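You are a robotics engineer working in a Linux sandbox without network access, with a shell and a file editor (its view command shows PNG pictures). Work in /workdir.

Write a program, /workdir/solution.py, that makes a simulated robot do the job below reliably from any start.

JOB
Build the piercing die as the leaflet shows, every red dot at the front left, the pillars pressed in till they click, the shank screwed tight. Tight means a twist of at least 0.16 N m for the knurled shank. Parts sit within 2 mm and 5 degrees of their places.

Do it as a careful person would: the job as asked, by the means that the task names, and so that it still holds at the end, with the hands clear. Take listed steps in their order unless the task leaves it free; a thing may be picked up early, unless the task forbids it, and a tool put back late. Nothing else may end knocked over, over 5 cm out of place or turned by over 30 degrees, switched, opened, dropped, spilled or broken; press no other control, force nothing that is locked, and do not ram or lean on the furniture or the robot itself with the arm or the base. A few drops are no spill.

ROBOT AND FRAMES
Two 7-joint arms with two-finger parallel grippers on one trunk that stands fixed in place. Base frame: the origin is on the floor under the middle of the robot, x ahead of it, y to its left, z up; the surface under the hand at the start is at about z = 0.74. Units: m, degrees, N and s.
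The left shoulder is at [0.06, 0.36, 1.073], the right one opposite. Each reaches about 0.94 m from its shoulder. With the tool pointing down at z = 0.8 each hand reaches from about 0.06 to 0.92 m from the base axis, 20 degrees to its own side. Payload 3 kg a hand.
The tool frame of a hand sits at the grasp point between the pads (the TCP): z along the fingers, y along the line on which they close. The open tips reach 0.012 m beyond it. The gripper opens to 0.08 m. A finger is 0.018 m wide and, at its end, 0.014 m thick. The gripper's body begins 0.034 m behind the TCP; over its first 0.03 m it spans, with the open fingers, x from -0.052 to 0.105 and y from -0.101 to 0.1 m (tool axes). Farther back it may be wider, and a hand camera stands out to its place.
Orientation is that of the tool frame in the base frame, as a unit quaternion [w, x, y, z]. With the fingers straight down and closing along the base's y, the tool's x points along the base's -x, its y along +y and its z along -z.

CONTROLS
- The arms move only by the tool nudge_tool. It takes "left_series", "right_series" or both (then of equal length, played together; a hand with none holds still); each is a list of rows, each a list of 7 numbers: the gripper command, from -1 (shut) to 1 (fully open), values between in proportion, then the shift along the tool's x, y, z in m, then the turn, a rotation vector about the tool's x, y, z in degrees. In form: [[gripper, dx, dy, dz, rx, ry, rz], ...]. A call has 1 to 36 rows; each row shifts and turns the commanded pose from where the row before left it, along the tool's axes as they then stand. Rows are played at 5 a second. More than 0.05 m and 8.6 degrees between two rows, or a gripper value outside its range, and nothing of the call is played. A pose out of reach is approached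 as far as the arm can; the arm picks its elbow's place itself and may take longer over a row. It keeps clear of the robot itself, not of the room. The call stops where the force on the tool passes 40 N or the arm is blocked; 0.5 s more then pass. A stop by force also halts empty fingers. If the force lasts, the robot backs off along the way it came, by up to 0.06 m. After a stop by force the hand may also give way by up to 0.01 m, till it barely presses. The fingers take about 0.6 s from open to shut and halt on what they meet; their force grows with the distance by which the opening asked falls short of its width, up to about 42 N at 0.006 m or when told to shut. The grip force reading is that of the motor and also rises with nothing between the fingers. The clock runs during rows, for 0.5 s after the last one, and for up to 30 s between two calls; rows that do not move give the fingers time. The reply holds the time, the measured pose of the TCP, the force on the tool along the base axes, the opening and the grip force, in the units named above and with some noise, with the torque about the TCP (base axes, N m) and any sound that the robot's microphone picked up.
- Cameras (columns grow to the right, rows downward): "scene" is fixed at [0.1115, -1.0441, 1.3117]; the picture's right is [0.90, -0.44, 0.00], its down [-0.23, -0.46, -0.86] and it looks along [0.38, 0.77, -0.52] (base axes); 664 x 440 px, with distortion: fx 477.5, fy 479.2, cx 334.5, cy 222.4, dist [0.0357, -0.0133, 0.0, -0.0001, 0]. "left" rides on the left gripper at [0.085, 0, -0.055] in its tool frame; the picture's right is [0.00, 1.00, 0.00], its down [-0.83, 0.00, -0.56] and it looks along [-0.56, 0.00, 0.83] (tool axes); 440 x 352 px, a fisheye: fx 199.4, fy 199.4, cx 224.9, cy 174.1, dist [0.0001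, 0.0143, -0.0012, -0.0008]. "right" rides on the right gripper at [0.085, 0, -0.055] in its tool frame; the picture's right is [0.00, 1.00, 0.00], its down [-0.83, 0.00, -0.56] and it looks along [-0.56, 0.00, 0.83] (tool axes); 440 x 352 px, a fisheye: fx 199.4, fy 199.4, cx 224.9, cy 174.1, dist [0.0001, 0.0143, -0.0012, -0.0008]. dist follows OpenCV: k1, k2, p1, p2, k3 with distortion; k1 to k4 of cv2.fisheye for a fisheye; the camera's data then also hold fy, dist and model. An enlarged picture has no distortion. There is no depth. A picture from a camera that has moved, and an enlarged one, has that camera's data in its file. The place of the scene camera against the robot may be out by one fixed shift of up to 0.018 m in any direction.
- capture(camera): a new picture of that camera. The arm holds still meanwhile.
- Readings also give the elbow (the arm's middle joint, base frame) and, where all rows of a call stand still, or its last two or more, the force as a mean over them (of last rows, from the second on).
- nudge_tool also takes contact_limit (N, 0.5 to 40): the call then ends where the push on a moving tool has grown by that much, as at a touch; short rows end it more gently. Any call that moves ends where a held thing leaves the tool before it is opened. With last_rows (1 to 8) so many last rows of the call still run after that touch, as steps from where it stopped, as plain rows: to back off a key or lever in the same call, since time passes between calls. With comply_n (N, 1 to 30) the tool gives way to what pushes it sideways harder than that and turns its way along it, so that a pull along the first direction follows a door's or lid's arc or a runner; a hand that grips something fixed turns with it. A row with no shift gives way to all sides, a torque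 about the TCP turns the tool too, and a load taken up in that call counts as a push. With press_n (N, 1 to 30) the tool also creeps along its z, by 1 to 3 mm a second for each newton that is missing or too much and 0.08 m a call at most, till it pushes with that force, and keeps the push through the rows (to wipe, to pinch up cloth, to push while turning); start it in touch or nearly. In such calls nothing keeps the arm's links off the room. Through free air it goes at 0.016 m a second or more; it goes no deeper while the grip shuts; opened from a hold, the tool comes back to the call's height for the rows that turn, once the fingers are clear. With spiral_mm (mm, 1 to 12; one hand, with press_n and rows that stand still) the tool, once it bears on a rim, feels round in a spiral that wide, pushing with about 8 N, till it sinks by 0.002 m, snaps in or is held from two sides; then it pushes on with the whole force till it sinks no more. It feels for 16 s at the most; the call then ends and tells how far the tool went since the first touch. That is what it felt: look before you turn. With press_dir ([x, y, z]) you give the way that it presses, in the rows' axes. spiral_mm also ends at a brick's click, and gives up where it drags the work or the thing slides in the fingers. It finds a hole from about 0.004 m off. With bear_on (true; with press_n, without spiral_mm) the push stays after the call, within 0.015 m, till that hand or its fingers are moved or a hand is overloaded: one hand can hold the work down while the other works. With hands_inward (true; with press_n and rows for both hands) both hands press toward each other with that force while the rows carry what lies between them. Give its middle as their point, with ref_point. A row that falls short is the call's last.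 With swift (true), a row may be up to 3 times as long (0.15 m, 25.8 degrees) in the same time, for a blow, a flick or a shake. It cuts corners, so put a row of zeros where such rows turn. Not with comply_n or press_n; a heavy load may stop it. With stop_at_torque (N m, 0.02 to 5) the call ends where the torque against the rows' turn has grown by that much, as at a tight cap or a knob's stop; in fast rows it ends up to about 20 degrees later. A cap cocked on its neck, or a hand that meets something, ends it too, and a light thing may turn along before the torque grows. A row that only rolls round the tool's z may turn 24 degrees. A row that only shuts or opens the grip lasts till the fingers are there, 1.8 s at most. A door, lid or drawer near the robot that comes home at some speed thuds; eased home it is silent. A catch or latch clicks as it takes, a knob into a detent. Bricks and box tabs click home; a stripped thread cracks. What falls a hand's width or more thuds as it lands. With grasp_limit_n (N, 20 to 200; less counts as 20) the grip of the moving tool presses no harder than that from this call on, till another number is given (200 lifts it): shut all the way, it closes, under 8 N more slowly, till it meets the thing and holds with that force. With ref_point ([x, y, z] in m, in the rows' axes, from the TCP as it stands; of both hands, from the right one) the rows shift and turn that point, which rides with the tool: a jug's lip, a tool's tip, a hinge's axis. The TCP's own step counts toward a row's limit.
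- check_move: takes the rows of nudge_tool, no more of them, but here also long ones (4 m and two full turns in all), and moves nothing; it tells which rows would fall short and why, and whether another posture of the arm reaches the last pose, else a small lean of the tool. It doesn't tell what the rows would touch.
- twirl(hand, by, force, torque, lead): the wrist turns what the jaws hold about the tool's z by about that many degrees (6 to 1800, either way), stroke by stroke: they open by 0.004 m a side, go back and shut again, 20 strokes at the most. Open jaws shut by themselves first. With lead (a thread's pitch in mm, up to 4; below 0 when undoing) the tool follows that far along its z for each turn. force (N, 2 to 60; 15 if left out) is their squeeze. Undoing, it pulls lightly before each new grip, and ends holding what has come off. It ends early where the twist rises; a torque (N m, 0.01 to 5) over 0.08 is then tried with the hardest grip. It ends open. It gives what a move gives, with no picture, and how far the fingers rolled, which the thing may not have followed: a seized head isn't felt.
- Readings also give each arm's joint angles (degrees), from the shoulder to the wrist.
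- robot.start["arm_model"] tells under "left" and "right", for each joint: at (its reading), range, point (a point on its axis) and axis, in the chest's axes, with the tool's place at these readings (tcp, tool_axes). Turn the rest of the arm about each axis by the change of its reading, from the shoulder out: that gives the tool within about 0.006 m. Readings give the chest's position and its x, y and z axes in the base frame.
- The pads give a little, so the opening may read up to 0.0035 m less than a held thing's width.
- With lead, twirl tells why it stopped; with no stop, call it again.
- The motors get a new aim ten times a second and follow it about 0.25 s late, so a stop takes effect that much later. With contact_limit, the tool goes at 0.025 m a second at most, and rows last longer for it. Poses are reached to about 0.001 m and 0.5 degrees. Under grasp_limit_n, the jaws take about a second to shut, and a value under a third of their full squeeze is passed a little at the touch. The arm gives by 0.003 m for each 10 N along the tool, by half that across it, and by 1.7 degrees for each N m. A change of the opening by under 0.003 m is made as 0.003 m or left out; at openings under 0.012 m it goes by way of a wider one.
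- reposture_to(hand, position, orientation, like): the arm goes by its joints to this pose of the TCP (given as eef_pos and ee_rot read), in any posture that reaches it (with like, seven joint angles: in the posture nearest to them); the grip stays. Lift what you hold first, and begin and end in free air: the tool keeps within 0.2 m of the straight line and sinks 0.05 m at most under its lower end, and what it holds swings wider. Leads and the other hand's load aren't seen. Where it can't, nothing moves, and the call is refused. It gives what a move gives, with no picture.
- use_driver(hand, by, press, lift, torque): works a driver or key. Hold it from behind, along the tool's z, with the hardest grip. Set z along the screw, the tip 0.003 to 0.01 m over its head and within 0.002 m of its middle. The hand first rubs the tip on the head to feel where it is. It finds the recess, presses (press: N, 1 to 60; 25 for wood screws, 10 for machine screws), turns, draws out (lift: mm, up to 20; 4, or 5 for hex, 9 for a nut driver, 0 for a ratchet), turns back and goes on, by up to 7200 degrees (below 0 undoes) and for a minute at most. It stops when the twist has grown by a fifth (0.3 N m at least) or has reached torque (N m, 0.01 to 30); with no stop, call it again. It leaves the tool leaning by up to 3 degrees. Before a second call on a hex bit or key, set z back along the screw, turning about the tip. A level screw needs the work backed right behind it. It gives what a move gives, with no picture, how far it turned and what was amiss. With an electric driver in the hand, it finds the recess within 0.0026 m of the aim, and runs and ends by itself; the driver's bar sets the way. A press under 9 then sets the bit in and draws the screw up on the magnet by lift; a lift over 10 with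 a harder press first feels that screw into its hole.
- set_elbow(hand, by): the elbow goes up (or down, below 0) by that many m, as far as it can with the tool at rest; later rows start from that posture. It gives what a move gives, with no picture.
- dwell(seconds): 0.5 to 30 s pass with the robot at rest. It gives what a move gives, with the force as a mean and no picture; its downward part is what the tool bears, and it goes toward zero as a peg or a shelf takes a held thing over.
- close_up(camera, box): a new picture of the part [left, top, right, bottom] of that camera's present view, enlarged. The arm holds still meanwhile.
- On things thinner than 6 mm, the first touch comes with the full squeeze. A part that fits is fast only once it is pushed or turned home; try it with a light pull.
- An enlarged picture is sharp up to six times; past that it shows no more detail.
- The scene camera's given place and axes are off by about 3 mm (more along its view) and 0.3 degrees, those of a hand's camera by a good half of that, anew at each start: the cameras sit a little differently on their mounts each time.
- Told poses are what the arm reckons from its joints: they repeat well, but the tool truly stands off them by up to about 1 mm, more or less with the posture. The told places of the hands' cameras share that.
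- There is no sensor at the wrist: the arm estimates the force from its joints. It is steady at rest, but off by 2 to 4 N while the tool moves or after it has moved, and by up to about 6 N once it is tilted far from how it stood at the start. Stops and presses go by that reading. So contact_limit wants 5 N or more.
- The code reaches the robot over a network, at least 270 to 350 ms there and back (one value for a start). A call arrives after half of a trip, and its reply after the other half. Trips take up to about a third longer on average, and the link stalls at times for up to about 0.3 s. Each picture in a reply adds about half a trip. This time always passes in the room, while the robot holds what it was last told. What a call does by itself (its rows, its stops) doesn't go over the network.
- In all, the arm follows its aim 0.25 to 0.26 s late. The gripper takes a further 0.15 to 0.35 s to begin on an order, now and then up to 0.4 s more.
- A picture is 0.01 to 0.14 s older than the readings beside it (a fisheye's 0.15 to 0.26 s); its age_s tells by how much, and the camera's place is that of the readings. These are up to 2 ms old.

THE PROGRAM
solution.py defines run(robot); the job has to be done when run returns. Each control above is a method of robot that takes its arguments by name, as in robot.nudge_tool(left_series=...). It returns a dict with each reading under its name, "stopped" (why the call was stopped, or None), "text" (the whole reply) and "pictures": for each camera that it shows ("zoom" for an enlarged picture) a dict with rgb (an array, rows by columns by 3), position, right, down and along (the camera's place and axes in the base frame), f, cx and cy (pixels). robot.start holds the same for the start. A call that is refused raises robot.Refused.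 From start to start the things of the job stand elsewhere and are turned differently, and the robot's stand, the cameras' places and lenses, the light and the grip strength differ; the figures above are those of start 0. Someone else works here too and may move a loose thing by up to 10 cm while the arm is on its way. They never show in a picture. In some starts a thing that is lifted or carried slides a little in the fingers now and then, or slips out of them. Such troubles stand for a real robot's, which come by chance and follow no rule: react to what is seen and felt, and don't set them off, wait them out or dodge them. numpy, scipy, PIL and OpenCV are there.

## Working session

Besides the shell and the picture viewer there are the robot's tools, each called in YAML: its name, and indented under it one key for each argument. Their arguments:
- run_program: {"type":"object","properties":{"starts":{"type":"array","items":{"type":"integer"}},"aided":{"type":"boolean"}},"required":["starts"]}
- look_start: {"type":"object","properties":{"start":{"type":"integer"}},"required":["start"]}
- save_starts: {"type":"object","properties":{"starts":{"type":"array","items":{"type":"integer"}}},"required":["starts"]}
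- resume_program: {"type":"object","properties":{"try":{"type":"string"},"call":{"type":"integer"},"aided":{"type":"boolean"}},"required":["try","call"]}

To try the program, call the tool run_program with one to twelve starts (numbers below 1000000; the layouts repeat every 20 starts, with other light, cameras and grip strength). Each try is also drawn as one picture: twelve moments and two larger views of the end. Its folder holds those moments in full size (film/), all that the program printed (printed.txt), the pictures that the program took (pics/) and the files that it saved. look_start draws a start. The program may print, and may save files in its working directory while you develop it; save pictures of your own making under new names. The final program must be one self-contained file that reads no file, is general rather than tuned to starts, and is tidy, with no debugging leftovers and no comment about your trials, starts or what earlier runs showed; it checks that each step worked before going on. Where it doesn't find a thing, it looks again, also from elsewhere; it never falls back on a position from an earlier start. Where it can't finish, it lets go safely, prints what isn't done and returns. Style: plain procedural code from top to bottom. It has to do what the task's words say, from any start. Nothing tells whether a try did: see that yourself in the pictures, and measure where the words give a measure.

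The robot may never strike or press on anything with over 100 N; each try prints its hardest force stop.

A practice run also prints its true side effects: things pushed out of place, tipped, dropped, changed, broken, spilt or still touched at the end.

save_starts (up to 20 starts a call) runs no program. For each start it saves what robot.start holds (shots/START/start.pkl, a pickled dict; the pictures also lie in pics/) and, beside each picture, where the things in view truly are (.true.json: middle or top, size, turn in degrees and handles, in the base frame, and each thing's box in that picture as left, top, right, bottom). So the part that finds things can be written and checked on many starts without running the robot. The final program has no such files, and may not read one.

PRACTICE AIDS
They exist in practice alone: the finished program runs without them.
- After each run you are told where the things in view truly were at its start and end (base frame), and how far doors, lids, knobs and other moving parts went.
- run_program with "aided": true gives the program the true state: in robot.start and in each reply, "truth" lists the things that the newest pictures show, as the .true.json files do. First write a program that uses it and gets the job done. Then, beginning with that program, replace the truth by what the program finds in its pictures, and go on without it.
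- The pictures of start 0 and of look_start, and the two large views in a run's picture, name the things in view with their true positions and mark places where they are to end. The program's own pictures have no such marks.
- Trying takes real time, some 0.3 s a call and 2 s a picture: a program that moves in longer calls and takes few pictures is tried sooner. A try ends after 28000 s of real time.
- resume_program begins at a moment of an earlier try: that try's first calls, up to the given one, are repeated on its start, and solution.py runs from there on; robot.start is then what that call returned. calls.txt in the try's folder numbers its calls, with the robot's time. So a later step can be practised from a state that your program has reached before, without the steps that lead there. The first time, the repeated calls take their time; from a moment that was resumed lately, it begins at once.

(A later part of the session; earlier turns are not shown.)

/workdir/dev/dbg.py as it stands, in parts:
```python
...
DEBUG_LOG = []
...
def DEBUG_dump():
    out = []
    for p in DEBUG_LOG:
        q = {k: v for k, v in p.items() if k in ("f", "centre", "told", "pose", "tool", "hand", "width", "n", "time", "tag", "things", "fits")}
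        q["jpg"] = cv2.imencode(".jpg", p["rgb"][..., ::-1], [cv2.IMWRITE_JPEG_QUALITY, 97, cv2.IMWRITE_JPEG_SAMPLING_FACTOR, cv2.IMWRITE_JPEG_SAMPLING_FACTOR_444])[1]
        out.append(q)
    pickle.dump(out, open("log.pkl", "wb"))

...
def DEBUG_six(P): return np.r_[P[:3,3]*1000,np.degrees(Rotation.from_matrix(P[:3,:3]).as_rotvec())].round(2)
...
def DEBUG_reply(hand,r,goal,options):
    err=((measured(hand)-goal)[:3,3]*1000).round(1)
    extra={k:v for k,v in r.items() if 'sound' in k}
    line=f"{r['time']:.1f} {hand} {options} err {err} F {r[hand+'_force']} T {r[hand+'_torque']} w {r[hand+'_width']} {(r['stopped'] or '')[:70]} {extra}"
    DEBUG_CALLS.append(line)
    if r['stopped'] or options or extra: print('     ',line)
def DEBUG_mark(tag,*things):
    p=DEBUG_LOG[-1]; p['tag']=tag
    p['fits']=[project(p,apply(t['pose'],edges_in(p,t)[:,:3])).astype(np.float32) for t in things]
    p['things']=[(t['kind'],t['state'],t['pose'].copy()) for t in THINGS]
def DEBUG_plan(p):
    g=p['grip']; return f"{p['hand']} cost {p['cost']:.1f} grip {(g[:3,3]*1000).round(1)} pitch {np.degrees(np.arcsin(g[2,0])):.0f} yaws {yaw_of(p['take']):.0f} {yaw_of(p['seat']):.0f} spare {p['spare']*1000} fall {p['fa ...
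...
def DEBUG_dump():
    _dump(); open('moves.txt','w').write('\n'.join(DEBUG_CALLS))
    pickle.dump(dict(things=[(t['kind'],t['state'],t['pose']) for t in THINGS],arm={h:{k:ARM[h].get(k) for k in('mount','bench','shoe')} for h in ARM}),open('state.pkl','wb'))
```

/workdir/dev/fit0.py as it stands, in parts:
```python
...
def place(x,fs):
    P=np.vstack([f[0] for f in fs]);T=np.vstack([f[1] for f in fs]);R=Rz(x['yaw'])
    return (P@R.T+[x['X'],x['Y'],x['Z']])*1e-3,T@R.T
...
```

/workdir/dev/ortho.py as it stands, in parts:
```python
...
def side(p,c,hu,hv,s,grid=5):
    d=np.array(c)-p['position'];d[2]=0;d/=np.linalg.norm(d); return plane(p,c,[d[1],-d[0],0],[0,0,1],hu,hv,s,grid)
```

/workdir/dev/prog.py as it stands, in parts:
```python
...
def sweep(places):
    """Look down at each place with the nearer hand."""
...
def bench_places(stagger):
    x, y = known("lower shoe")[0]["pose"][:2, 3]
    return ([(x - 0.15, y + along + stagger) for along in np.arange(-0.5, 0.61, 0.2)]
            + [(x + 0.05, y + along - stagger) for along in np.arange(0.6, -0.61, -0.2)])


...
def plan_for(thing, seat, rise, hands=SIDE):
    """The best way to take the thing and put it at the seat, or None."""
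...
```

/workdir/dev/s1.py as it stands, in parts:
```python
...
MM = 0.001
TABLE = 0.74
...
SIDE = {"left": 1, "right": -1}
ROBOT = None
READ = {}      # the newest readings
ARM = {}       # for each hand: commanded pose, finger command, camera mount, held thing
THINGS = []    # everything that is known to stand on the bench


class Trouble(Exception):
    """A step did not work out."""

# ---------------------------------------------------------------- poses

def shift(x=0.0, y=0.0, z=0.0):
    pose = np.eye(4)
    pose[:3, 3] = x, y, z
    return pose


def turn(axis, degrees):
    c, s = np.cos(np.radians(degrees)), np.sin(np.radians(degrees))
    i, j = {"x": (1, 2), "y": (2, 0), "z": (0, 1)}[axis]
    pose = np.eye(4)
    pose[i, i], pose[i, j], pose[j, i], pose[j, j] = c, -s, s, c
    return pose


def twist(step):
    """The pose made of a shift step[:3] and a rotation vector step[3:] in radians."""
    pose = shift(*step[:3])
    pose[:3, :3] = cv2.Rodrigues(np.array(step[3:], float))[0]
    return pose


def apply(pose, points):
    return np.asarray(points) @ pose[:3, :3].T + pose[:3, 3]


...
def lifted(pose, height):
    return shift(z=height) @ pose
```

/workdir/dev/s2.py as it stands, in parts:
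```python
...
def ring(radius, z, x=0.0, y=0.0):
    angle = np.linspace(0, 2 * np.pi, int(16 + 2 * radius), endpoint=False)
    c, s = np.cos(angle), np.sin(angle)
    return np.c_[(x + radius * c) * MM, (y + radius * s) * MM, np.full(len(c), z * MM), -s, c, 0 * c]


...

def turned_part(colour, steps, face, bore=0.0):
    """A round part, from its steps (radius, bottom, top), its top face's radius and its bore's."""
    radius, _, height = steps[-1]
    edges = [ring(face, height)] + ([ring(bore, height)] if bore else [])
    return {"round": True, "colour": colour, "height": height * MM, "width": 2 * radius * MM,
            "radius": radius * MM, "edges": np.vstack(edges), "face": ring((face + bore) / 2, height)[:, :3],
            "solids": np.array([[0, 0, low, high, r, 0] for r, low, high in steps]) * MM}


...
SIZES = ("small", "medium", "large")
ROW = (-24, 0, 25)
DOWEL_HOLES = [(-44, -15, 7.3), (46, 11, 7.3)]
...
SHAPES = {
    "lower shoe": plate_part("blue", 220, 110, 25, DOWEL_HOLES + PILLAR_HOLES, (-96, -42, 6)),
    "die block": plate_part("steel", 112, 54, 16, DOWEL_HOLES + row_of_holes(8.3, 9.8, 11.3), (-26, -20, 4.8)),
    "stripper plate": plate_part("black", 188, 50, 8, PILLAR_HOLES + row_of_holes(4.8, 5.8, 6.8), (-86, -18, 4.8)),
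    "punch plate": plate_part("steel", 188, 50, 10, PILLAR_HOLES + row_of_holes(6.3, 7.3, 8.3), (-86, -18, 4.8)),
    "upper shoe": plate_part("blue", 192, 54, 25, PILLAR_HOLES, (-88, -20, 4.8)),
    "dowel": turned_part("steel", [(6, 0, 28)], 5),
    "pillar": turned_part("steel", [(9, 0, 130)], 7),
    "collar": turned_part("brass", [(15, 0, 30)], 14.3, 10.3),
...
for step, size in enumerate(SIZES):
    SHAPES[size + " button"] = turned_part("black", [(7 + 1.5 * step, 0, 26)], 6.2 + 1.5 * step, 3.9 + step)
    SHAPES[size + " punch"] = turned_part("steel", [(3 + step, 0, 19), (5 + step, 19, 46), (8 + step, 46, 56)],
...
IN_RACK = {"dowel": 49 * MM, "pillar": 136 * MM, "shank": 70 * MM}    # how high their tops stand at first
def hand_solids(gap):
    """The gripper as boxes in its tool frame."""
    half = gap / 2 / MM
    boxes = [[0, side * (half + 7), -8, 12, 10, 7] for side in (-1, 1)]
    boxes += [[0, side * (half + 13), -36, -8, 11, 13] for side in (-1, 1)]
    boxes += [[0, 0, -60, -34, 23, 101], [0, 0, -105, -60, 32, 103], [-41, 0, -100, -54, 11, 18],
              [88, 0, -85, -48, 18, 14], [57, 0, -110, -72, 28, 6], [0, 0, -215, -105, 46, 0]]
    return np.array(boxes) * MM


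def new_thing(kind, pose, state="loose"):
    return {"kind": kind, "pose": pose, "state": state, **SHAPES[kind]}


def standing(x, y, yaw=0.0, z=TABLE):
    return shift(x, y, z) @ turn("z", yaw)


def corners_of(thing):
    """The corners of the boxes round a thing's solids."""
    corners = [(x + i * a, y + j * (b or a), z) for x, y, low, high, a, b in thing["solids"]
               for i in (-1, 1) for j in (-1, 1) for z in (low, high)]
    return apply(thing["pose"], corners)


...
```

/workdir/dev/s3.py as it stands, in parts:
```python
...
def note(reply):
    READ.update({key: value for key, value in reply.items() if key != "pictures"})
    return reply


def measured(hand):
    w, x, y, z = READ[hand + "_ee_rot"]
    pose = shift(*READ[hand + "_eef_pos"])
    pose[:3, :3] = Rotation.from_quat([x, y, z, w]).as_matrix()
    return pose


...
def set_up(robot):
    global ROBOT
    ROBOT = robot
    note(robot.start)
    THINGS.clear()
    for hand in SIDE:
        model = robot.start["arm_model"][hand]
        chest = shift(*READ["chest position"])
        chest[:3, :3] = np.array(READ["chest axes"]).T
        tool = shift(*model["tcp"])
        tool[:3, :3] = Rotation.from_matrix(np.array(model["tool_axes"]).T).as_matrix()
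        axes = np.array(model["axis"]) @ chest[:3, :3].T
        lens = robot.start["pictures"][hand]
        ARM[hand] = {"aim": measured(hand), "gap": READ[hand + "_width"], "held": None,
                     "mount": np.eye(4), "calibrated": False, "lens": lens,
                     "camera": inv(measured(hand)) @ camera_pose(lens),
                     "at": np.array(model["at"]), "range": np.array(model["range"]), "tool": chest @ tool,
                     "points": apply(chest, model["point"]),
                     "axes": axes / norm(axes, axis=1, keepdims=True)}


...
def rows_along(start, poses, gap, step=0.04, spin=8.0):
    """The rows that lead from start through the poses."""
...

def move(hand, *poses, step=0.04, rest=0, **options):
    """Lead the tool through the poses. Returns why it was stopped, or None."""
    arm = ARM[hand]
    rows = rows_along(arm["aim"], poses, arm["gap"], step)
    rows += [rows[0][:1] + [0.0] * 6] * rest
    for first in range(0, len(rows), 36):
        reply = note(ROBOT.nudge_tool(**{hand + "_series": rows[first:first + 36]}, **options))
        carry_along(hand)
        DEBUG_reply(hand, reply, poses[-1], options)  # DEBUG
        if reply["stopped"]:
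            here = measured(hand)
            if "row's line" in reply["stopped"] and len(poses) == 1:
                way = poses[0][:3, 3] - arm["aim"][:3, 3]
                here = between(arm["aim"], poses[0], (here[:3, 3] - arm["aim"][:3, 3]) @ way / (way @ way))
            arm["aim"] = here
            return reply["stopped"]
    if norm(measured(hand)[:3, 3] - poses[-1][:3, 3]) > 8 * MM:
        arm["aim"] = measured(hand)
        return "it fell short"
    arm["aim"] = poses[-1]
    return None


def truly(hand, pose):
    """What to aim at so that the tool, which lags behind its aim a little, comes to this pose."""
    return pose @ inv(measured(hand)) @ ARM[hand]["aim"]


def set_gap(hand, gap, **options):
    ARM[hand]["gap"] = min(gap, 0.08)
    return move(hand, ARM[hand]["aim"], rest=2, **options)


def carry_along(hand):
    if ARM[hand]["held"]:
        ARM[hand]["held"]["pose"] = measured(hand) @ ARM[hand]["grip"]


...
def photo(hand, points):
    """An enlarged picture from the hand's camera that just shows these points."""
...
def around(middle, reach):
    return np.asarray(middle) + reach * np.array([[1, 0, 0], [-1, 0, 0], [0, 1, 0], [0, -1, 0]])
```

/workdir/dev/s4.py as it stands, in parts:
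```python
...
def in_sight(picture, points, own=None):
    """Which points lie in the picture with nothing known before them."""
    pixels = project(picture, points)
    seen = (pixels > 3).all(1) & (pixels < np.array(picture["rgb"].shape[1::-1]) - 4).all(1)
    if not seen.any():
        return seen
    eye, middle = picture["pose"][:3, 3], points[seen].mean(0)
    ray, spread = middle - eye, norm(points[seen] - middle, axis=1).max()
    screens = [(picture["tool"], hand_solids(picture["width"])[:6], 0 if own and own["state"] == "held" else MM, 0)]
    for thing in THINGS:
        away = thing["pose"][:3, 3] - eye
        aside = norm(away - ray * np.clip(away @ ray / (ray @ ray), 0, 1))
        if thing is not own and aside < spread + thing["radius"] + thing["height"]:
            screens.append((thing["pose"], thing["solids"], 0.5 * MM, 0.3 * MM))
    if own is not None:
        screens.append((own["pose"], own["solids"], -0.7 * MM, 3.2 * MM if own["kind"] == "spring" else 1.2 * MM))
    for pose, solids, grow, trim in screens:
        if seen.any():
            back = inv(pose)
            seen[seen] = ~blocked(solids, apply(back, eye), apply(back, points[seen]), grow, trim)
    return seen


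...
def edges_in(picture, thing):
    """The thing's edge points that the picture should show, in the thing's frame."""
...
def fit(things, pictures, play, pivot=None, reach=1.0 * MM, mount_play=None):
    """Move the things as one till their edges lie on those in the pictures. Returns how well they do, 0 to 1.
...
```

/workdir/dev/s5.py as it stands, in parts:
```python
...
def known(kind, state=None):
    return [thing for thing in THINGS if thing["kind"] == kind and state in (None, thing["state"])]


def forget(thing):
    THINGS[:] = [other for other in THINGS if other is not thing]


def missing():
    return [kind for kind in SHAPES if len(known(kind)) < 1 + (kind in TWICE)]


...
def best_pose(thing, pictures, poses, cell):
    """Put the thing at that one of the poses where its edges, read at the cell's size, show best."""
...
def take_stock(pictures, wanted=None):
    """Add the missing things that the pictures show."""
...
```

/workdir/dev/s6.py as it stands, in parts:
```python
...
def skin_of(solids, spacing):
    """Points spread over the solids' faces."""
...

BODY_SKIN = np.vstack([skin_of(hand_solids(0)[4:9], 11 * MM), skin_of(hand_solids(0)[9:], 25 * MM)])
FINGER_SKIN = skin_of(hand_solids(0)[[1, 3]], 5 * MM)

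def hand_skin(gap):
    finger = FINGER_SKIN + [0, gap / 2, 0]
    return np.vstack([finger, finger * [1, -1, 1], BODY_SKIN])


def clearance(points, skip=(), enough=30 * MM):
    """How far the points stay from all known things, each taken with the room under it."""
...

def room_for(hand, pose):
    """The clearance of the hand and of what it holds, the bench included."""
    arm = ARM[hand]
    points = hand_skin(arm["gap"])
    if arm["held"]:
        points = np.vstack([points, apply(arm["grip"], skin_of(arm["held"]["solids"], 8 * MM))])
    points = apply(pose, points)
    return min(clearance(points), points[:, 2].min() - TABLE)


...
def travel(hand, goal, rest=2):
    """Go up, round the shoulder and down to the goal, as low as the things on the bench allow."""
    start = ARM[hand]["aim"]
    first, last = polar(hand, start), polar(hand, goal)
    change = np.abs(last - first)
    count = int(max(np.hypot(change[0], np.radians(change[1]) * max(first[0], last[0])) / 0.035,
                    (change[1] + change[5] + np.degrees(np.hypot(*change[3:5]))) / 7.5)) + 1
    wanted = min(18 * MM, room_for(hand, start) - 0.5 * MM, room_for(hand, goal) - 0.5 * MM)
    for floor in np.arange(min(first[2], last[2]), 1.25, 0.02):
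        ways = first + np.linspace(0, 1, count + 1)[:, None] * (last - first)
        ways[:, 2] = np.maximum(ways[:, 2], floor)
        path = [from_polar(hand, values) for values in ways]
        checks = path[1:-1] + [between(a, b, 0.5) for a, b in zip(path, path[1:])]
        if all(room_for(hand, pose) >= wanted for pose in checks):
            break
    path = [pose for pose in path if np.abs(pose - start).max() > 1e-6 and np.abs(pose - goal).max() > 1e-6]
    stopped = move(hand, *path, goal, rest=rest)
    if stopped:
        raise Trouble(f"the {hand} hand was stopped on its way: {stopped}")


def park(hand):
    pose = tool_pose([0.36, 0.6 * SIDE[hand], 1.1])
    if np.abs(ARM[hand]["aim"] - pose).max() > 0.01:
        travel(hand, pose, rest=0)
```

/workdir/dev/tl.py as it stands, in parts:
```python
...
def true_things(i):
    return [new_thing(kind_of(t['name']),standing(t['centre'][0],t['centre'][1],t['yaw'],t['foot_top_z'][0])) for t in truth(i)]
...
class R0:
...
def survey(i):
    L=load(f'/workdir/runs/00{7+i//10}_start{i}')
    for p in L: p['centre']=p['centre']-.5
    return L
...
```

View /tmp/a.png

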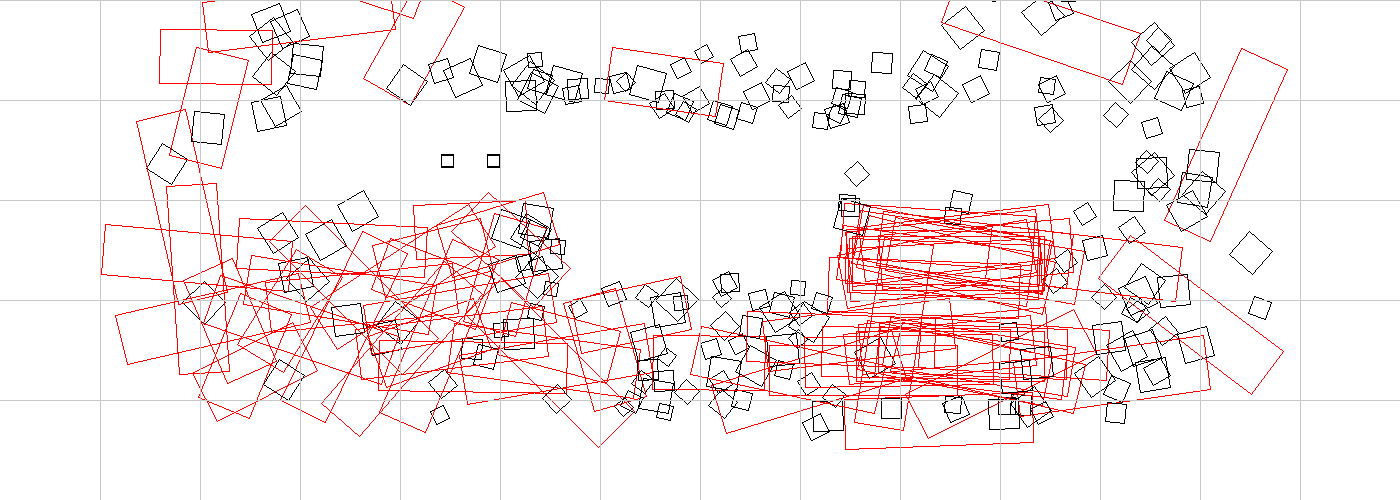

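```bash
cd /workdir/dev; python3 - <<'E'
import re
s=open('s2.py').read()
s=s.replace('''def turned_part(colour, steps, face, bore=0.0):
    """A round part, from its steps (radius, bottom, top), its top face's radius and its bore's."""
    radius, _, height = steps[-1]
    edges = [ring(face, height)] + ([ring(bore, height)] if bore else [])
''','''def turned_part(colour, steps, face, bore=0.0, girdles=()):
    """A round part, from its steps (radius, bottom, top), its top face's radius, its bore's and rings on its side."""
    radius, _, height = steps[-1]
    edges = [ring(face, height)] + ([ring(bore, height)] if bore else []) + [ring(*girdle) for girdle in girdles]
''')
s=s.replace('220, 110, 25, DOWEL','220, 110, 24, DOWEL')
s=s.replace('[(6, 0, 28)], 5)','[(6, 0, 28)], 5, 0, [(6, 26.4), (5, 0)])')
s=s.replace('[(9, 0, 130)], 7)','[(9, 0, 132)], 7, 0, [(9, z) for z in (128.8, 112.8, 111.8, 106.7, 105.7, 3)])')
s=s.replace('[(7 + 1.5 * step, 0, 26)], 6.2 + 1.5 * step, 3.9 + step)','''[(7 + 1.5 * step, 0, 26)], 6.2 + 1.5 * step, 3.9 + step,
                                           [(7 + 1.5 * step, 0.6)])''')
s=s.replace('''    boxes += [[0, side * (half + 13), -36, -8, 11, 13] for side in (-1, 1)]
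''','''    boxes += [[0, side * (half + 9.5), -16, -8, 11, 9.5] for side in (-1, 1)]
    boxes += [[0, side * (half + 13), -36, -16, 11, 13] for side in (-1, 1)]
''')
open('s2.py','w').write(s)
s=open('s4.py').read()
s=s.replace('hand_solids(picture["width"])[:6]','hand_solids(picture["width"])[:8]')
open('s4.py','w').write(s)
s=open('s6.py').read()
s=s.replace('hand_solids(0)[4:9]','hand_solids(0)[6:11]').replace('hand_solids(0)[9:]','hand_solids(0)[11:]').replace('hand_solids(0)[[1, 3]]','hand_solids(0)[[1, 3, 5]]')
s=s.replace('''def room_for(hand, pose):
    """The clearance of the hand and of what it holds, the bench included."""
''','''def room_for(hand, pose, floor=TABLE):
    """The clearance of the hand and of what it holds, a level floor included."""
''').replace('points[:, 2].min() - TABLE)','points[:, 2].min() - floor)')
s=s.replace('''        if all(room_for(hand, pose) >= wanted for pose in checks):
''','''        if all(room_for(hand, pose, TABLE + TALLEST_LOOSE) >= wanted for pose in checks):
''').replace('''    wanted = min(18 * MM, room_for(hand, start) - 0.5 * MM, room_for(hand, goal) - 0.5 * MM)
''','''    wanted = np.clip(min(room_for(hand, start), room_for(hand, goal)) - 0.5 * MM, 8 * MM, 18 * MM)
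''').replace('''BODY_SKIN =''','''TALLEST_LOOSE = 60 * MM
BODY_SKIN =''',1)
open('s6.py','w').write(s)
s=open('s3.py').read()
a=s.index('def move(hand'); b=s.index('def truly(')
s=s[:a]+'''def take_in(hand, reply):
    """Bring what is known of the hand and its load up to date after a call. Returns why it was stopped, or None."""
    arm = ARM[hand]
    note(reply)
    arm["heard"] += str(reply.get("heard", "")) + " "
    if reply["stopped"] and "row's line" not in reply["stopped"]:
        arm["aim"] = measured(hand)
    arm["aim"] = shift(*(measured(hand) - arm["aim"])[:3, 3]) @ arm["aim"]
    thing = arm["held"]
    if thing:
        thing["pose"] = measured(hand) @ arm["grip"]
        if "left the tool" in (reply["stopped"] or "") or READ[hand + "_width"] < arm["width"] - 4 * MM:
            arm["held"] = None
            lose(thing)
            raise Trouble(f"the {thing['kind']} slipped out of the {hand} hand")
    return reply["stopped"]


def move(hand, *poses, step=0.04, rest=0, **options):
    """Lead the tool through the poses. Returns why it was stopped, or None."""
    arm = ARM[hand]
    rows = rows_along(arm["aim"], poses, arm["gap"], step)
    rows += [rows[0][:1] + [0.0] * 6] * rest
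    for first in range(0, len(rows), 36):
        reply = ROBOT.nudge_tool(**{hand + "_series": rows[first:first + 36]}, **options)
        DEBUG_reply(hand, reply, poses[-1], options)  # DEBUG
        for row in rows[first:first + 36]:
            arm["aim"] = arm["aim"] @ twist(np.r_[row[1:4], np.radians(row[4:])])
        if take_in(hand, reply):
            return reply["stopped"]
    if "press_n" in options or norm(measured(hand)[:3, 3] - poses[-1][:3, 3]) > 8 * MM:
        arm["aim"] = measured(hand)
        return None if "press_n" in options else "it fell short"
    return None


'''+s[b:]
a=s.index('def carry_along'); b=s.index('# ------',a)
s=s[:a]+s[b:]
s=s.replace('''"held": None,
                     "mount": np.eye(4), "calibrated": False, "lens": lens,''','''"held": None, "heard": "",
                     "mount": np.eye(4), "lens": lens,''')
s=s.replace('''    THINGS.clear()
''','''    THINGS.clear()
    LOST.clear()
''')
open('s3.py','w').write(s)
s=open('s1.py').read()
s=s.replace('''THINGS = []    # everything that is known to stand on the bench
''','''THINGS = []    # everything that is known to stand on the bench
LOST = []      # things that are no longer where they were last seen
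''')
open('s1.py','w').write(s)
s=open('s5.py').read()
s=s.replace('''def forget(thing):
    THINGS[:] = [other for other in THINGS if other is not thing]
''','''def lose(thing):
    THINGS[:] = [other for other in THINGS if other is not thing]
    LOST.append(thing)
''')
open('s5.py','w').write(s)
s=open('dbg.py').read()
s=s.replace("err=((measured(hand)-goal)[:3,3]*1000).round(1)","err=((np.array(r[hand+'_eef_pos'])-goal[:3,3])*1000).round(1)").replace("if 'sound' in k","if 'heard' in k")
s=s.replace("if r['stopped'] or options or extra: print","if r['stopped'] or 'press_n' in options or extra: print")
s=s.replace("(r['stopped'] or '')[:70]","(r['stopped'] or '').replace('the force on the tool','F')[:60]")
open('dbg.py','w').write(s)
E
cat > s8b.py <<'E'
# ---------------------------------------------------------------- taking

def snapshot(hand, thing, margin=6 * MM):
    return photo(hand, np.vstack([around(corner, margin) for corner in corners_of(thing)]))


def grid_poses(pose, reach, step):
    steps = np.arange(-round(reach / step), round(reach / step) + 1) * step
    return np.array([shift(x, y) @ pose for x in steps for y in steps])


def locate(thing, pictures, reach):
    """Fit a standing thing to the pictures, looking this far round. Returns how well it fits."""
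    best_pose(thing, pictures[-1:], grid_poses(thing["pose"], reach, reach / 10), reach / 8)
    return fit([thing], pictures, [2, 2, 0.6, 0, 0, 0 if thing["round"] else 2], reach=1.0 * MM)


def check_neighbours(hand, thing):
    """Make sure that the loose things round this one still stand where they did."""
    others = [other for other in THINGS if other["state"] == "loose" and other is not thing
              and norm(other["pose"][:3, 3] - thing["pose"][:3, 3]) < 0.1 + other["radius"]]
    if others:
        picture = photo(hand, np.vstack([corners_of(other) for other in others + [thing]]))
        for other in others:
            if len(edges_in(picture, other)) > 0.6 * len(other["edges"]):
                before = other["pose"]
                score = fit([other], [picture], [2, 2, 0, 0, 0, 1], reach=3 * MM)
                print("  neighbour", other["kind"], round(score, 2), DEBUG_six(inv(before) @ other["pose"])[:2])  # DEBUG
                DEBUG_mark("neighbours", *others)  # DEBUG
                other["pose"] = before
                if score < 0.15:
                    lose(other)
    if LOST:
        raise Trouble(f"the {LOST[0]['kind']} has been moved")


def take(plan):
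    """Grip the thing as planned and lift it."""
    hand, thing = plan["hand"], plan["thing"]
    arm = ARM[hand]
    park("left" if hand == "right" else "right")
    offset = inv(thing["pose"]) @ plan["take"]
    tips = apply(plan["take"], hand_skin(0.04)[:2 * len(FINGER_SKIN)])[:, 2].min()
    depth = corners_of(thing)[:, 2].max() - tips
    arm["gap"] = min(thing["width"] + 2 * plan["spare"], 0.08)
    travel(hand, lifted(plan["take"], depth + 0.06))
    pictures = [snapshot(hand, thing, 14 * MM)]
    before = thing["pose"]
    score = locate(thing, pictures, 8 * MM)
    print("  hover", round(score, 2), DEBUG_six(inv(before) @ thing["pose"]))  # DEBUG
    DEBUG_mark("hover " + thing["kind"], thing)  # DEBUG
    if score < 0.25:
        lose(thing)
        raise Trouble(f"the {thing['kind']} is not where it was")
    check_neighbours(hand, thing)
    if move(hand, lifted(thing["pose"] @ offset, depth + 8 * MM), step=0.015, rest=2, contact_limit=12):
        raise Trouble(f"the hand met something above the {thing['kind']}")
    pictures.append(snapshot(hand, thing))
    score = locate(thing, pictures, 3 * MM)
    print("  near", round(score, 2), DEBUG_six(inv(before) @ thing["pose"]))  # DEBUG
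    DEBUG_mark("near", thing)  # DEBUG
    if score < 0.25:
        lose(thing)
        raise Trouble(f"the {thing['kind']} is not where it was")
    if move(hand, truly(hand, thing["pose"] @ offset), step=0.005, contact_limit=9):
        raise Trouble(f"the fingers met something beside the {thing['kind']}")
    set_gap(hand, 0.0)
    if abs(READ[hand + "_width"] - thing["width"] + 1.5 * MM) > 3.5 * MM:
        lose(thing)
        raise Trouble(f"the fingers did not close on the {thing['kind']}")
    grip = inv(measured(hand)) @ thing["pose"] @ offset @ inv(plan["grip"])
    grip[:3, :3], grip[1, 3] = inv(plan["grip"])[:3, :3], 0.0
    arm.update(held=thing, grip=grip, width=READ[hand + "_width"], sight=None)
    thing["state"] = "held"
    check_hold(hand)
    move(hand, lifted(arm["aim"], 0.04), step=0.015)


def check_hold(hand):
    """See how the thing sits between the fingers. Returns by how much that has changed."""
    arm = ARM[hand]
    thing, before = arm["held"], arm["grip"]
    thing["pose"] = measured(hand) @ before
    picture = snapshot(hand, thing, 10 * MM)
    tool = picture["tool"]
    thing["pose"] = tool @ before
    score = fit([thing], [picture], [0.7, 0.7, 0.7, 0.3, 0.5, 0.3], pivot=tool, reach=1.2 * MM)
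    if arm["sight"] and score < 0.8 * arm["sight"]:
        steady, kept = score, thing["pose"]
        poses = [tool @ shift(x, 0, z) @ turn("y", pitch) @ before for pitch in np.arange(-12, 12.1, 1.5)
                 for x in np.arange(-4, 4.1) * MM for z in np.arange(-8, 8.1) * MM]
        best_pose(thing, [picture], np.array(poses), 0.8 * MM)
        score = fit([thing], [picture], [2, 0.5, 2, 0.3, 3, 0.3], pivot=tool, reach=1.2 * MM)
        print("  slid?", round(steady, 2), round(score, 2), DEBUG_six(inv(tool) @ thing["pose"] @ inv(before)))  # DEBUG
        if score < 1.15 * steady:
            score, thing["pose"] = steady, kept
    arm["grip"] = inv(tool) @ thing["pose"]
    arm["sight"] = arm["sight"] or score
    print("  hold", round(score, 2), DEBUG_six(arm["grip"] @ inv(before)), READ[hand + "_width"])  # DEBUG
    DEBUG_mark("hold", thing)  # DEBUG
    return norm(apply(arm["grip"], corners_of(thing) @ np.zeros((3, 3))) - before[:3, 3], axis=1).max()


def let_go(hand, state):
    arm = ARM[hand]
    thing, arm["held"] = arm["held"], None
    thing["state"] = state
    set_gap(hand, thing["width"] + 8 * MM)


# ---------------------------------------------------------------- seating

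def seat_of(step):
    return known("lower shoe")[0]["pose"] @ shift(*np.array(step[1:4]) * MM)


def move_die(pose):
    """Take the lower shoe, with all that is on it, to be at this pose."""
    shoe = known("lower shoe")[0]
    change = pose @ inv(shoe["pose"])
    for thing in [shoe] + [thing for thing in THINGS if thing["state"] == "fitted"]:
        thing["pose"] = change @ thing["pose"]


def sight_die(hand, pictures):
    """Fit the die, as far as it is built, to this hand's pictures."""
    shoe = known("lower shoe")[0]
    move_die(ARM[hand]["shoe"])
    guides = [thing for thing in THINGS if thing["state"] == "fitted" and (thing["kind"] == "pillar" or not thing["round"])]
    before = shoe["pose"]
    score = fit([shoe] + guides, pictures, [1, 1, 0.5, 0, 0, 0.15])
    for thing in THINGS:
        if thing["state"] == "fitted" and not any(thing is guide for guide in guides):
            thing["pose"] = shoe["pose"] @ inv(before) @ thing["pose"]
    print("  die", round(score, 2), DEBUG_six(inv(before) @ shoe["pose"]))  # DEBUG
    DEBUG_mark("die", shoe, *guides)  # DEBUG


def height_over(hand, seat):
    return apply(inv(seat), ARM[hand]["held"]["pose"][:3, 3])[2]


def lower_into(hand, seat, goal, entry):
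    """Lower the held part to the goal height over its seat; where it lands on the rim, feel for the way in."""
    arm = ARM[hand]
    for limit in (12, 16, 20, 20):
        stopped = move(hand, truly(hand, lifted(seat, goal) @ inv(arm["grip"])), step=0.005, contact_limit=limit)
        height = height_over(hand, seat)
        print("  in", bool(stopped), DEBUG_six(inv(seat) @ arm["held"]["pose"])[:3], round(goal / MM), round(entry / MM))  # DEBUG
        if height < max(goal, 0) + 2.5 * MM:
            return True
        if limit > 12 and height > entry - 4 * MM:
            down = (-arm["aim"][2, :3]).tolist()
            move(hand, arm["aim"], rest=4, press_n=8, spiral_mm=4, press_dir=down)
            print("  spiral", DEBUG_six(inv(seat) @ arm["held"]["pose"])[:3], READ["text"][-200:])  # DEBUG
            seat = shift(*(arm["held"]["pose"] - seat)[:2, 3]) @ seat
    return False


def press_home(hand):
    """Press the held pillar down till it clicks."""
    arm = ARM[hand]
    down = (-arm["aim"][2, :3]).tolist()
    if "snap" not in arm["heard"]:
        move(hand, arm["aim"], rest=10, press_n=30, press_dir=down)
    for step in (1 * MM, 3 * MM, 6 * MM):
        if "snap" not in arm["heard"]:
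            move(hand, lifted(arm["aim"], -24 * MM), step=step)
    return "snap" in arm["heard"]


def screw_tight(hand):
    arm = ARM[hand]
    thing = arm["held"]
    arm["held"] = None  # DEBUG
    for _ in range(4):
        reply = ROBOT.twirl(hand=hand, by=1080, lead=1.5, torque=0.25, force=20)
        note(reply)
        arm["aim"] = measured(hand)
        print("  twirl", DEBUG_short(reply))  # DEBUG
        if reply["stopped"]:
            break
    arm["held"] = thing  # DEBUG
    arm["width"] = 0  # DEBUG
    return True


def put(plan, step):
    """Bring the held part to its seat in the die, let go of it and see that it sits there."""
    hand, thing = plan["hand"], plan["thing"]
    arm = ARM[hand]
    spin = inv(seat_of(step)) @ plan["seat"] @ inv(plan["grip"])
    entry = (step[4] - step[3]) * MM
    move_die(arm["shoe"])
    travel(hand, lifted(seat_of(step) @ spin @ inv(arm["grip"]), entry + 30 * MM))
    pictures = []
    for height in (6 * MM, None):
        check_hold(hand)
        pictures.append(photo(hand, around(lifted(seat_of(step), entry)[:3, 3], 0.05 if thing["round"] else 0.12)))
        sight_die(hand, pictures)
        if height:
            move(hand, lifted(seat_of(step) @ spin @ inv(arm["grip"]), entry + height), step=0.01, rest=1)
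    seat = seat_of(step) @ spin
    goal = plan["fall"] or -(14 if step[3] > 90 else 2) * MM
    arm["heard"] = ""
    move(hand, truly(hand, lifted(seat, entry + 4 * MM) @ inv(arm["grip"])))
    went = lower_into(hand, seat, goal, entry)
    print("  went", went)  # DEBUG
    if thing["kind"] == "pillar":
        print("  click", press_home(hand), DEBUG_six(inv(seat) @ thing["pose"])[:3])  # DEBUG
    if thing["kind"] == "shank":
        screw_tight(hand)
    let_go(hand, "fitted")
    thing["pose"] = seat
    move(hand, lifted(arm["aim"], 0.03), step=0.01, rest=1)
    pictures = [snapshot(hand, thing, 10 * MM)]
    move(hand, lifted(arm["aim"], 0.05), rest=2)
    pictures.append(snapshot(hand, thing, 10 * MM))
    best_pose(thing, pictures, np.array([lifted(seat, z * MM) for z in np.arange(-25, 25, 0.5)]), 1 * MM)
    score = fit([thing], pictures, [1, 1, 3, 0, 0, 0 if thing["round"] else 1], reach=1.0 * MM)
    print("  after", round(score, 2), DEBUG_six(inv(seat_of(step)) @ thing["pose"])[:3])  # DEBUG
    DEBUG_mark("after", thing)  # DEBUG
    thing["pose"] = lifted(seat, apply(inv(seat), thing["pose"][:3, 3])[2] if step[3] > 55 and score > 0.3 else 0)


def set_down(plan):
    """Stand the held part on the bench as planned."""
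    hand, thing = plan["hand"], plan["thing"]
    arm = ARM[hand]
    seat = plan["seat"] @ inv(plan["grip"])
    travel(hand, lifted(seat @ inv(arm["grip"]), 0.06))
    check_hold(hand)
    move(hand, truly(hand, lifted(seat, -2 * MM) @ inv(arm["grip"])), step=0.005, contact_limit=8)
    let_go(hand, "loose")
    thing["pose"] = seat
    move(hand, lifted(arm["aim"], 0.04), step=0.015)


E
cat > s8c.py <<'E'
# ---------------------------------------------------------------- the job

# For each step of the leaflet: the part, its seat's x, y and z on the lower shoe, and the height at which it enters.
STEPS = ([("dowel", x, y, 12, 24) for x, y, _ in DOWEL_HOLES] + [("die block", 0, 0, 24, 40)]
         + [(size + " button", x, 0, 24, 40) for size, x in zip(SIZES, ROW)]
         + [("pillar", x, 0, 4, 24) for x in (-76, 76)] + [("collar", x, 0, 24, 136) for x in (-76, 76)]
         + [("stripper plate", 0, 0, 54, 136)] + [("spring", x, 0, 62, 136) for x in (-76, 76)]
         + [("punch plate", 0, 0, 94, 136)] + [(size + " punch", x, 0, 58, 104) for size, x in zip(SIZES, ROW)]
         + [("upper shoe", 0, 0, 114, 136), ("shank", 0, 0, 135, 147)])


def plan_step(step, things):
    plans = [plan_for(thing, seat_of(step), (step[4] - step[3] + 30) * MM) for thing in things]
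    return min(filter(None, plans), key=lambda plan: plan["cost"], default=None)


def free_spots(thing):
    """Poses on the bench with room round them, the handiest first."""
    x, y = known("lower shoe")[0]["pose"][:2, 3]
    skin = skin_of(thing["solids"], 12 * MM)
    spots = []
    for dx in np.arange(-0.19, 0, 0.02):
        for dy in np.arange(-0.45, 0.46, 0.03):
            for yaw in (0,) if thing["round"] else (-90, 0):
                pose = standing(x + dx, y + dy, yaw)
                points = apply(pose, skin)
                room = clearance(points, [thing], 0.06)
                away = min(norm(pose[:2, 3] - ARM[hand]["points"][0][:2]) for hand in SIDE)
                if room > 0.03 and points[:, 0].min() > x - 0.22 and norm(pose[:2, 3] - thing["pose"][:2, 3]) > 0.04:
                    spots.append((abs(away - 0.5) - 4 * room + 0.1 * abs(dy), pose))
    return [pose for _, pose in sorted(spots, key=lambda entry: entry[0])]


def plan_aside(thing):
    """A way to move the thing to a free spot, or None."""
    plans = [plan_for(thing, spot, 0.08) for spot in free_spots(thing)[:24:4]]
    return min(filter(None, plans), key=lambda plan: plan["cost"], default=None)


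def plan_room(step):
    """A way to move aside what hinders the step's part, or else that part itself."""
    things = known(step[0], "loose")
    others = [other for other in THINGS if other["state"] == "loose"]
    for thing in things:
        others.sort(key=lambda other: norm(other["pose"][:3, 3] - thing["pose"][:3, 3]))
        for other in others[1:5]:
            other["state"] = "held"
            helps = plan_step(step, [thing])
            other["state"] = "loose"
            plan = helps and plan_aside(other)
            if plan:
                return plan
    return next(filter(None, map(plan_aside, things + others[1:3])), None)


def back_off():
    """Raise both hands from whatever they were doing."""
    for hand, arm in ARM.items():
        if arm["aim"][2, 3] < 1.0:
            if not arm["held"] and arm["gap"] < READ[hand + "_width"] + 4 * MM:
                set_gap(hand, READ[hand + "_width"] + 10 * MM)
            move(hand, lifted(arm["aim"], 1.02 - arm["aim"][2, 3]), step=0.02)
        if not arm["held"]:
            arm["gap"] = 0.08


def search():
    """Find the lost things again: near their last places first, then on the whole bench."""
    last = [thing["pose"][:3, 3] for thing in LOST]
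    rounds = [[place[:2] for place in last], [point[:2] for place in last for point in around(place, 0.1)],
              bench_places(0.0), bench_places(0.1)]
    pictures = []
    for places in rounds:
        if missing():
            pictures += sweep(places)
            take_stock(pictures)
            DEBUG_mark("search")  # DEBUG
    print("  search", missing(), [(t["kind"], DEBUG_six(t["pose"])) for t in THINGS[-1:]])  # DEBUG
    LOST.clear()


def do_step(step):
    for _ in range(8):
        try:
            if LOST:
                search()
            if not known(step[0], "loose"):
                break
            plan = plan_step(step, known(step[0], "loose"))
            if plan:
                print(step, DEBUG_plan(plan))  # DEBUG
                take(plan)
                put(plan, step)
                return
            plan = plan_room(step)
            if not plan:
                break
            print("aside", plan["thing"]["kind"], DEBUG_plan(plan))  # DEBUG
            take(plan)
            set_down(plan)
        except Trouble as trouble:
            print(f"Trying again, as {trouble}.")
            print("   at", READ["time"], "pic", len(DEBUG_LOG), [DEBUG_six(t["pose"]) for t in LOST])  # DEBUG
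            back_off()
    raise Trouble(f"the {step[0]} could not be brought to its place")


E
cat >> dbg.py <<'E'
def DEBUG_short(r):
    return " | ".join(l for l in r["text"].split("\n") if not any(w in l for w in ("chest","joint angles","elbow","ee_rot")))
E
cat > m_a.py <<'E'
def run(robot):
    set_up(robot)
    try:
        survey()
        for step in STEPS: do_step(step)
        back_off()
    except Trouble as e: print("TROUBLE",e)
    finally:
        DEBUG_dump()
E
./build.sh m_a.py; ls s[0-9]*.py | sort; cat > tp.py <<'E'
from tl import *
import time
def world(i):
    set_up(R0(i)); T=true_things(i); d=sorted([t['pose'][:3,3] for t in T if t['kind']=='dowel'],key=lambda c:c[1])[1]; x,y=d[0]-.04,d[1]-.253
    LE=[(195,9,15),(195,24,-3),(201,12,-7),(225,21,2),(213,72,-15),(198,105,6),(126,111,8),(171,24,1),(186,66,-3),(180,-111,4),(195,-87,0),(189,120,4),(192,-123,3),(210,57,14),(207,-57,-2),(171,60,9),(177,9,-3),(186,48,4),(204,-9,-1),(195,111,-2)][i]
    T+=[new_thing('lower shoe',standing(x,y,-90),'fixed'),new_thing('leaflet',standing(x+LE[0]*MM,y+LE[1]*MM,LE[2])@turn('y',30),'fixed')]
    T+=[new_thing('rack',standing(x+.04,y+s*.285,90*s),'fixed') for s in(1,-1)]
    T+=[new_thing(k,standing(x+.04,y+dy,0,TABLE+IN_RACK[k]-SHAPES[k]['height'])) for k,dy in(('pillar',.307),('pillar',.363),('shank',-.359))]
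    THINGS[:]=T
if __name__=='__main__':
  for i in eval(sys.argv[1]):
    world(i); t0=time.time()
    for step in STEPS:
        for k in range(4):
            p=plan_step(step,known(step[0],'loose'))
            if p: break
            q=plan_room(step)
            print(i,step[0],'aside',q and (q['thing']['kind'],DEBUG_plan(q)[:-10]),flush=True)
            if not q: break
            q['thing']['pose']=q['seat']@inv(q['grip'])
        t=p['thing'] if p else known(step[0],'loose')[0]
        if not p or p['cost']>float(sys.argv[2]): print(i,step[0],t['pose'][:2,3].round(2),DEBUG_plan(p)[:-10] if p else None,flush=True)
        t['pose']=seat_of(step); t['state']='fitted'
    print(i,'time',round(time.time()-t0),flush=True)
E
export OMP_NUM_THREADS=1; python3 tp.py "[0]" -1
```

```text
s1.py
s2.py
s3.py
s3b.py
s4.py
s5.py
s6.py
s7.py
s8.py
s8b.py
s8c.py
0 dowel [ 0.56 -0.03] right cost 0.8 grip [ 0.  0. 29.] pitch -0 yaws 30 15 spare 9.000000000000002 fall 0.0
0 dowel [0.56 0.01] right cost 1.6 grip [ 0.  0. 29.] pitch -0 yaws -60 15 spare 9.000000000000002 fall 0.0
0 die block [ 0.38 -0.14] right cost 1.0 grip [ 0.   0.  16.1] pitch 8 yaws 16 90 spare 9.000000000000002 fall 0.0
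0 small button [ 0.39 -0.34] left cost 2.0 grip [ 0.  0. 30.] pitch -0 yaws -31 -45 spare 9.000000000000002 fall 0.0
0 medium button [ 0.34 -0.35] left cost 1.9 grip [ 0.  0. 30.] pitch -0 yaws -72 -90 spare 9.000000000000002 fall 0.0
0 large button [ 0.32 -0.56] right cost 2.7 grip [ 0.   0.  30.1] pitch 8 yaws -32 90 spare 9.000000000000002 fall 2.0
0 pillar [0.56 0.12] right cost 0.0 grip [  0.   0. 122.] pitch -0 yaws 45 30 spare 9.000000000000002 fall 0.0
0 pillar [0.56 0.07] right cost 0.0 grip [  0.   0. 122.] pitch -0 yaws 45 -0 spare 9.000000000000002 fall 0.0
0 collar [0.42 0.26] right cost 2.1 grip [ 0.  0. 32.] pitch -0 yaws 60 30 spare 9.000000000000002 fall 50.0
0 collar [ 0.39 -0.06] right cost 2.1 grip [ 0.  0. 32.] pitch -0 yaws 46 -0 spare 9.000000000000002 fall 50.0
0 stripper plate [0.38 0.06] right cost 2.4 grip [22.   0.  13.5] pitch -0 yaws -41 90 spare 9.000000000000002 fall 0.0
0 spring [ 0.63 -0.48] right cost 1.2 grip [ 0.  0. 32.] pitch -0 yaws -7 30 spare 9.000000000000002 fall 12.0
0 spring [ 0.43 -0.68] right cost 1.2 grip [ 0.  0. 32.] pitch -0 yaws -36 -0 spare 9.000000000000002 fall 12.0
0 punch plate [ 0.38 -0.49] right cost 8.9 grip [-22.    0.   17.5] pitch 16 yaws 95 90 spare 5.5 fall 0.0
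0 small punch [ 0.6  -0.69] right cost 0.1 grip [ 0.  0. 60.] pitch -0 yaws -27 45 spare 9.000000000000002 fall 0.0
0 medium punch [ 0.52 -0.39] right cost 0.6 grip [ 0.  0. 60.] pitch -0 yaws 90 90 spare 9.000000000000002 fall 0.0
0 large punch [ 0.32 -0.26] left cost 2.2 grip [ 0.   0.  60.1] pitch -8 yaws -70 -90 spare 9.000000000000002 fall 2.0
0 upper shoe [ 0.46 -0.49] right cost 0.4 grip [ 0.  0. 17.] pitch -0 yaws 90 90 spare 9.000000000000002 fall 0.0
0 shank [ 0.56 -0.6 ] right cost 0.0 grip [ 0.  0. 44.] pitch -0 yaws -30 15 spare 9.000000000000002 fall 0.0
0 time 42
```

```bash
cd /workdir/dev; cp prog.py /tmp/prog_tp.py; export OMP_NUM_THREADS=1; nohup python3 tp.py "range(1,20)" 7 > /tmp/tp.txt 2>&1 &
```

```text
(no output)
```

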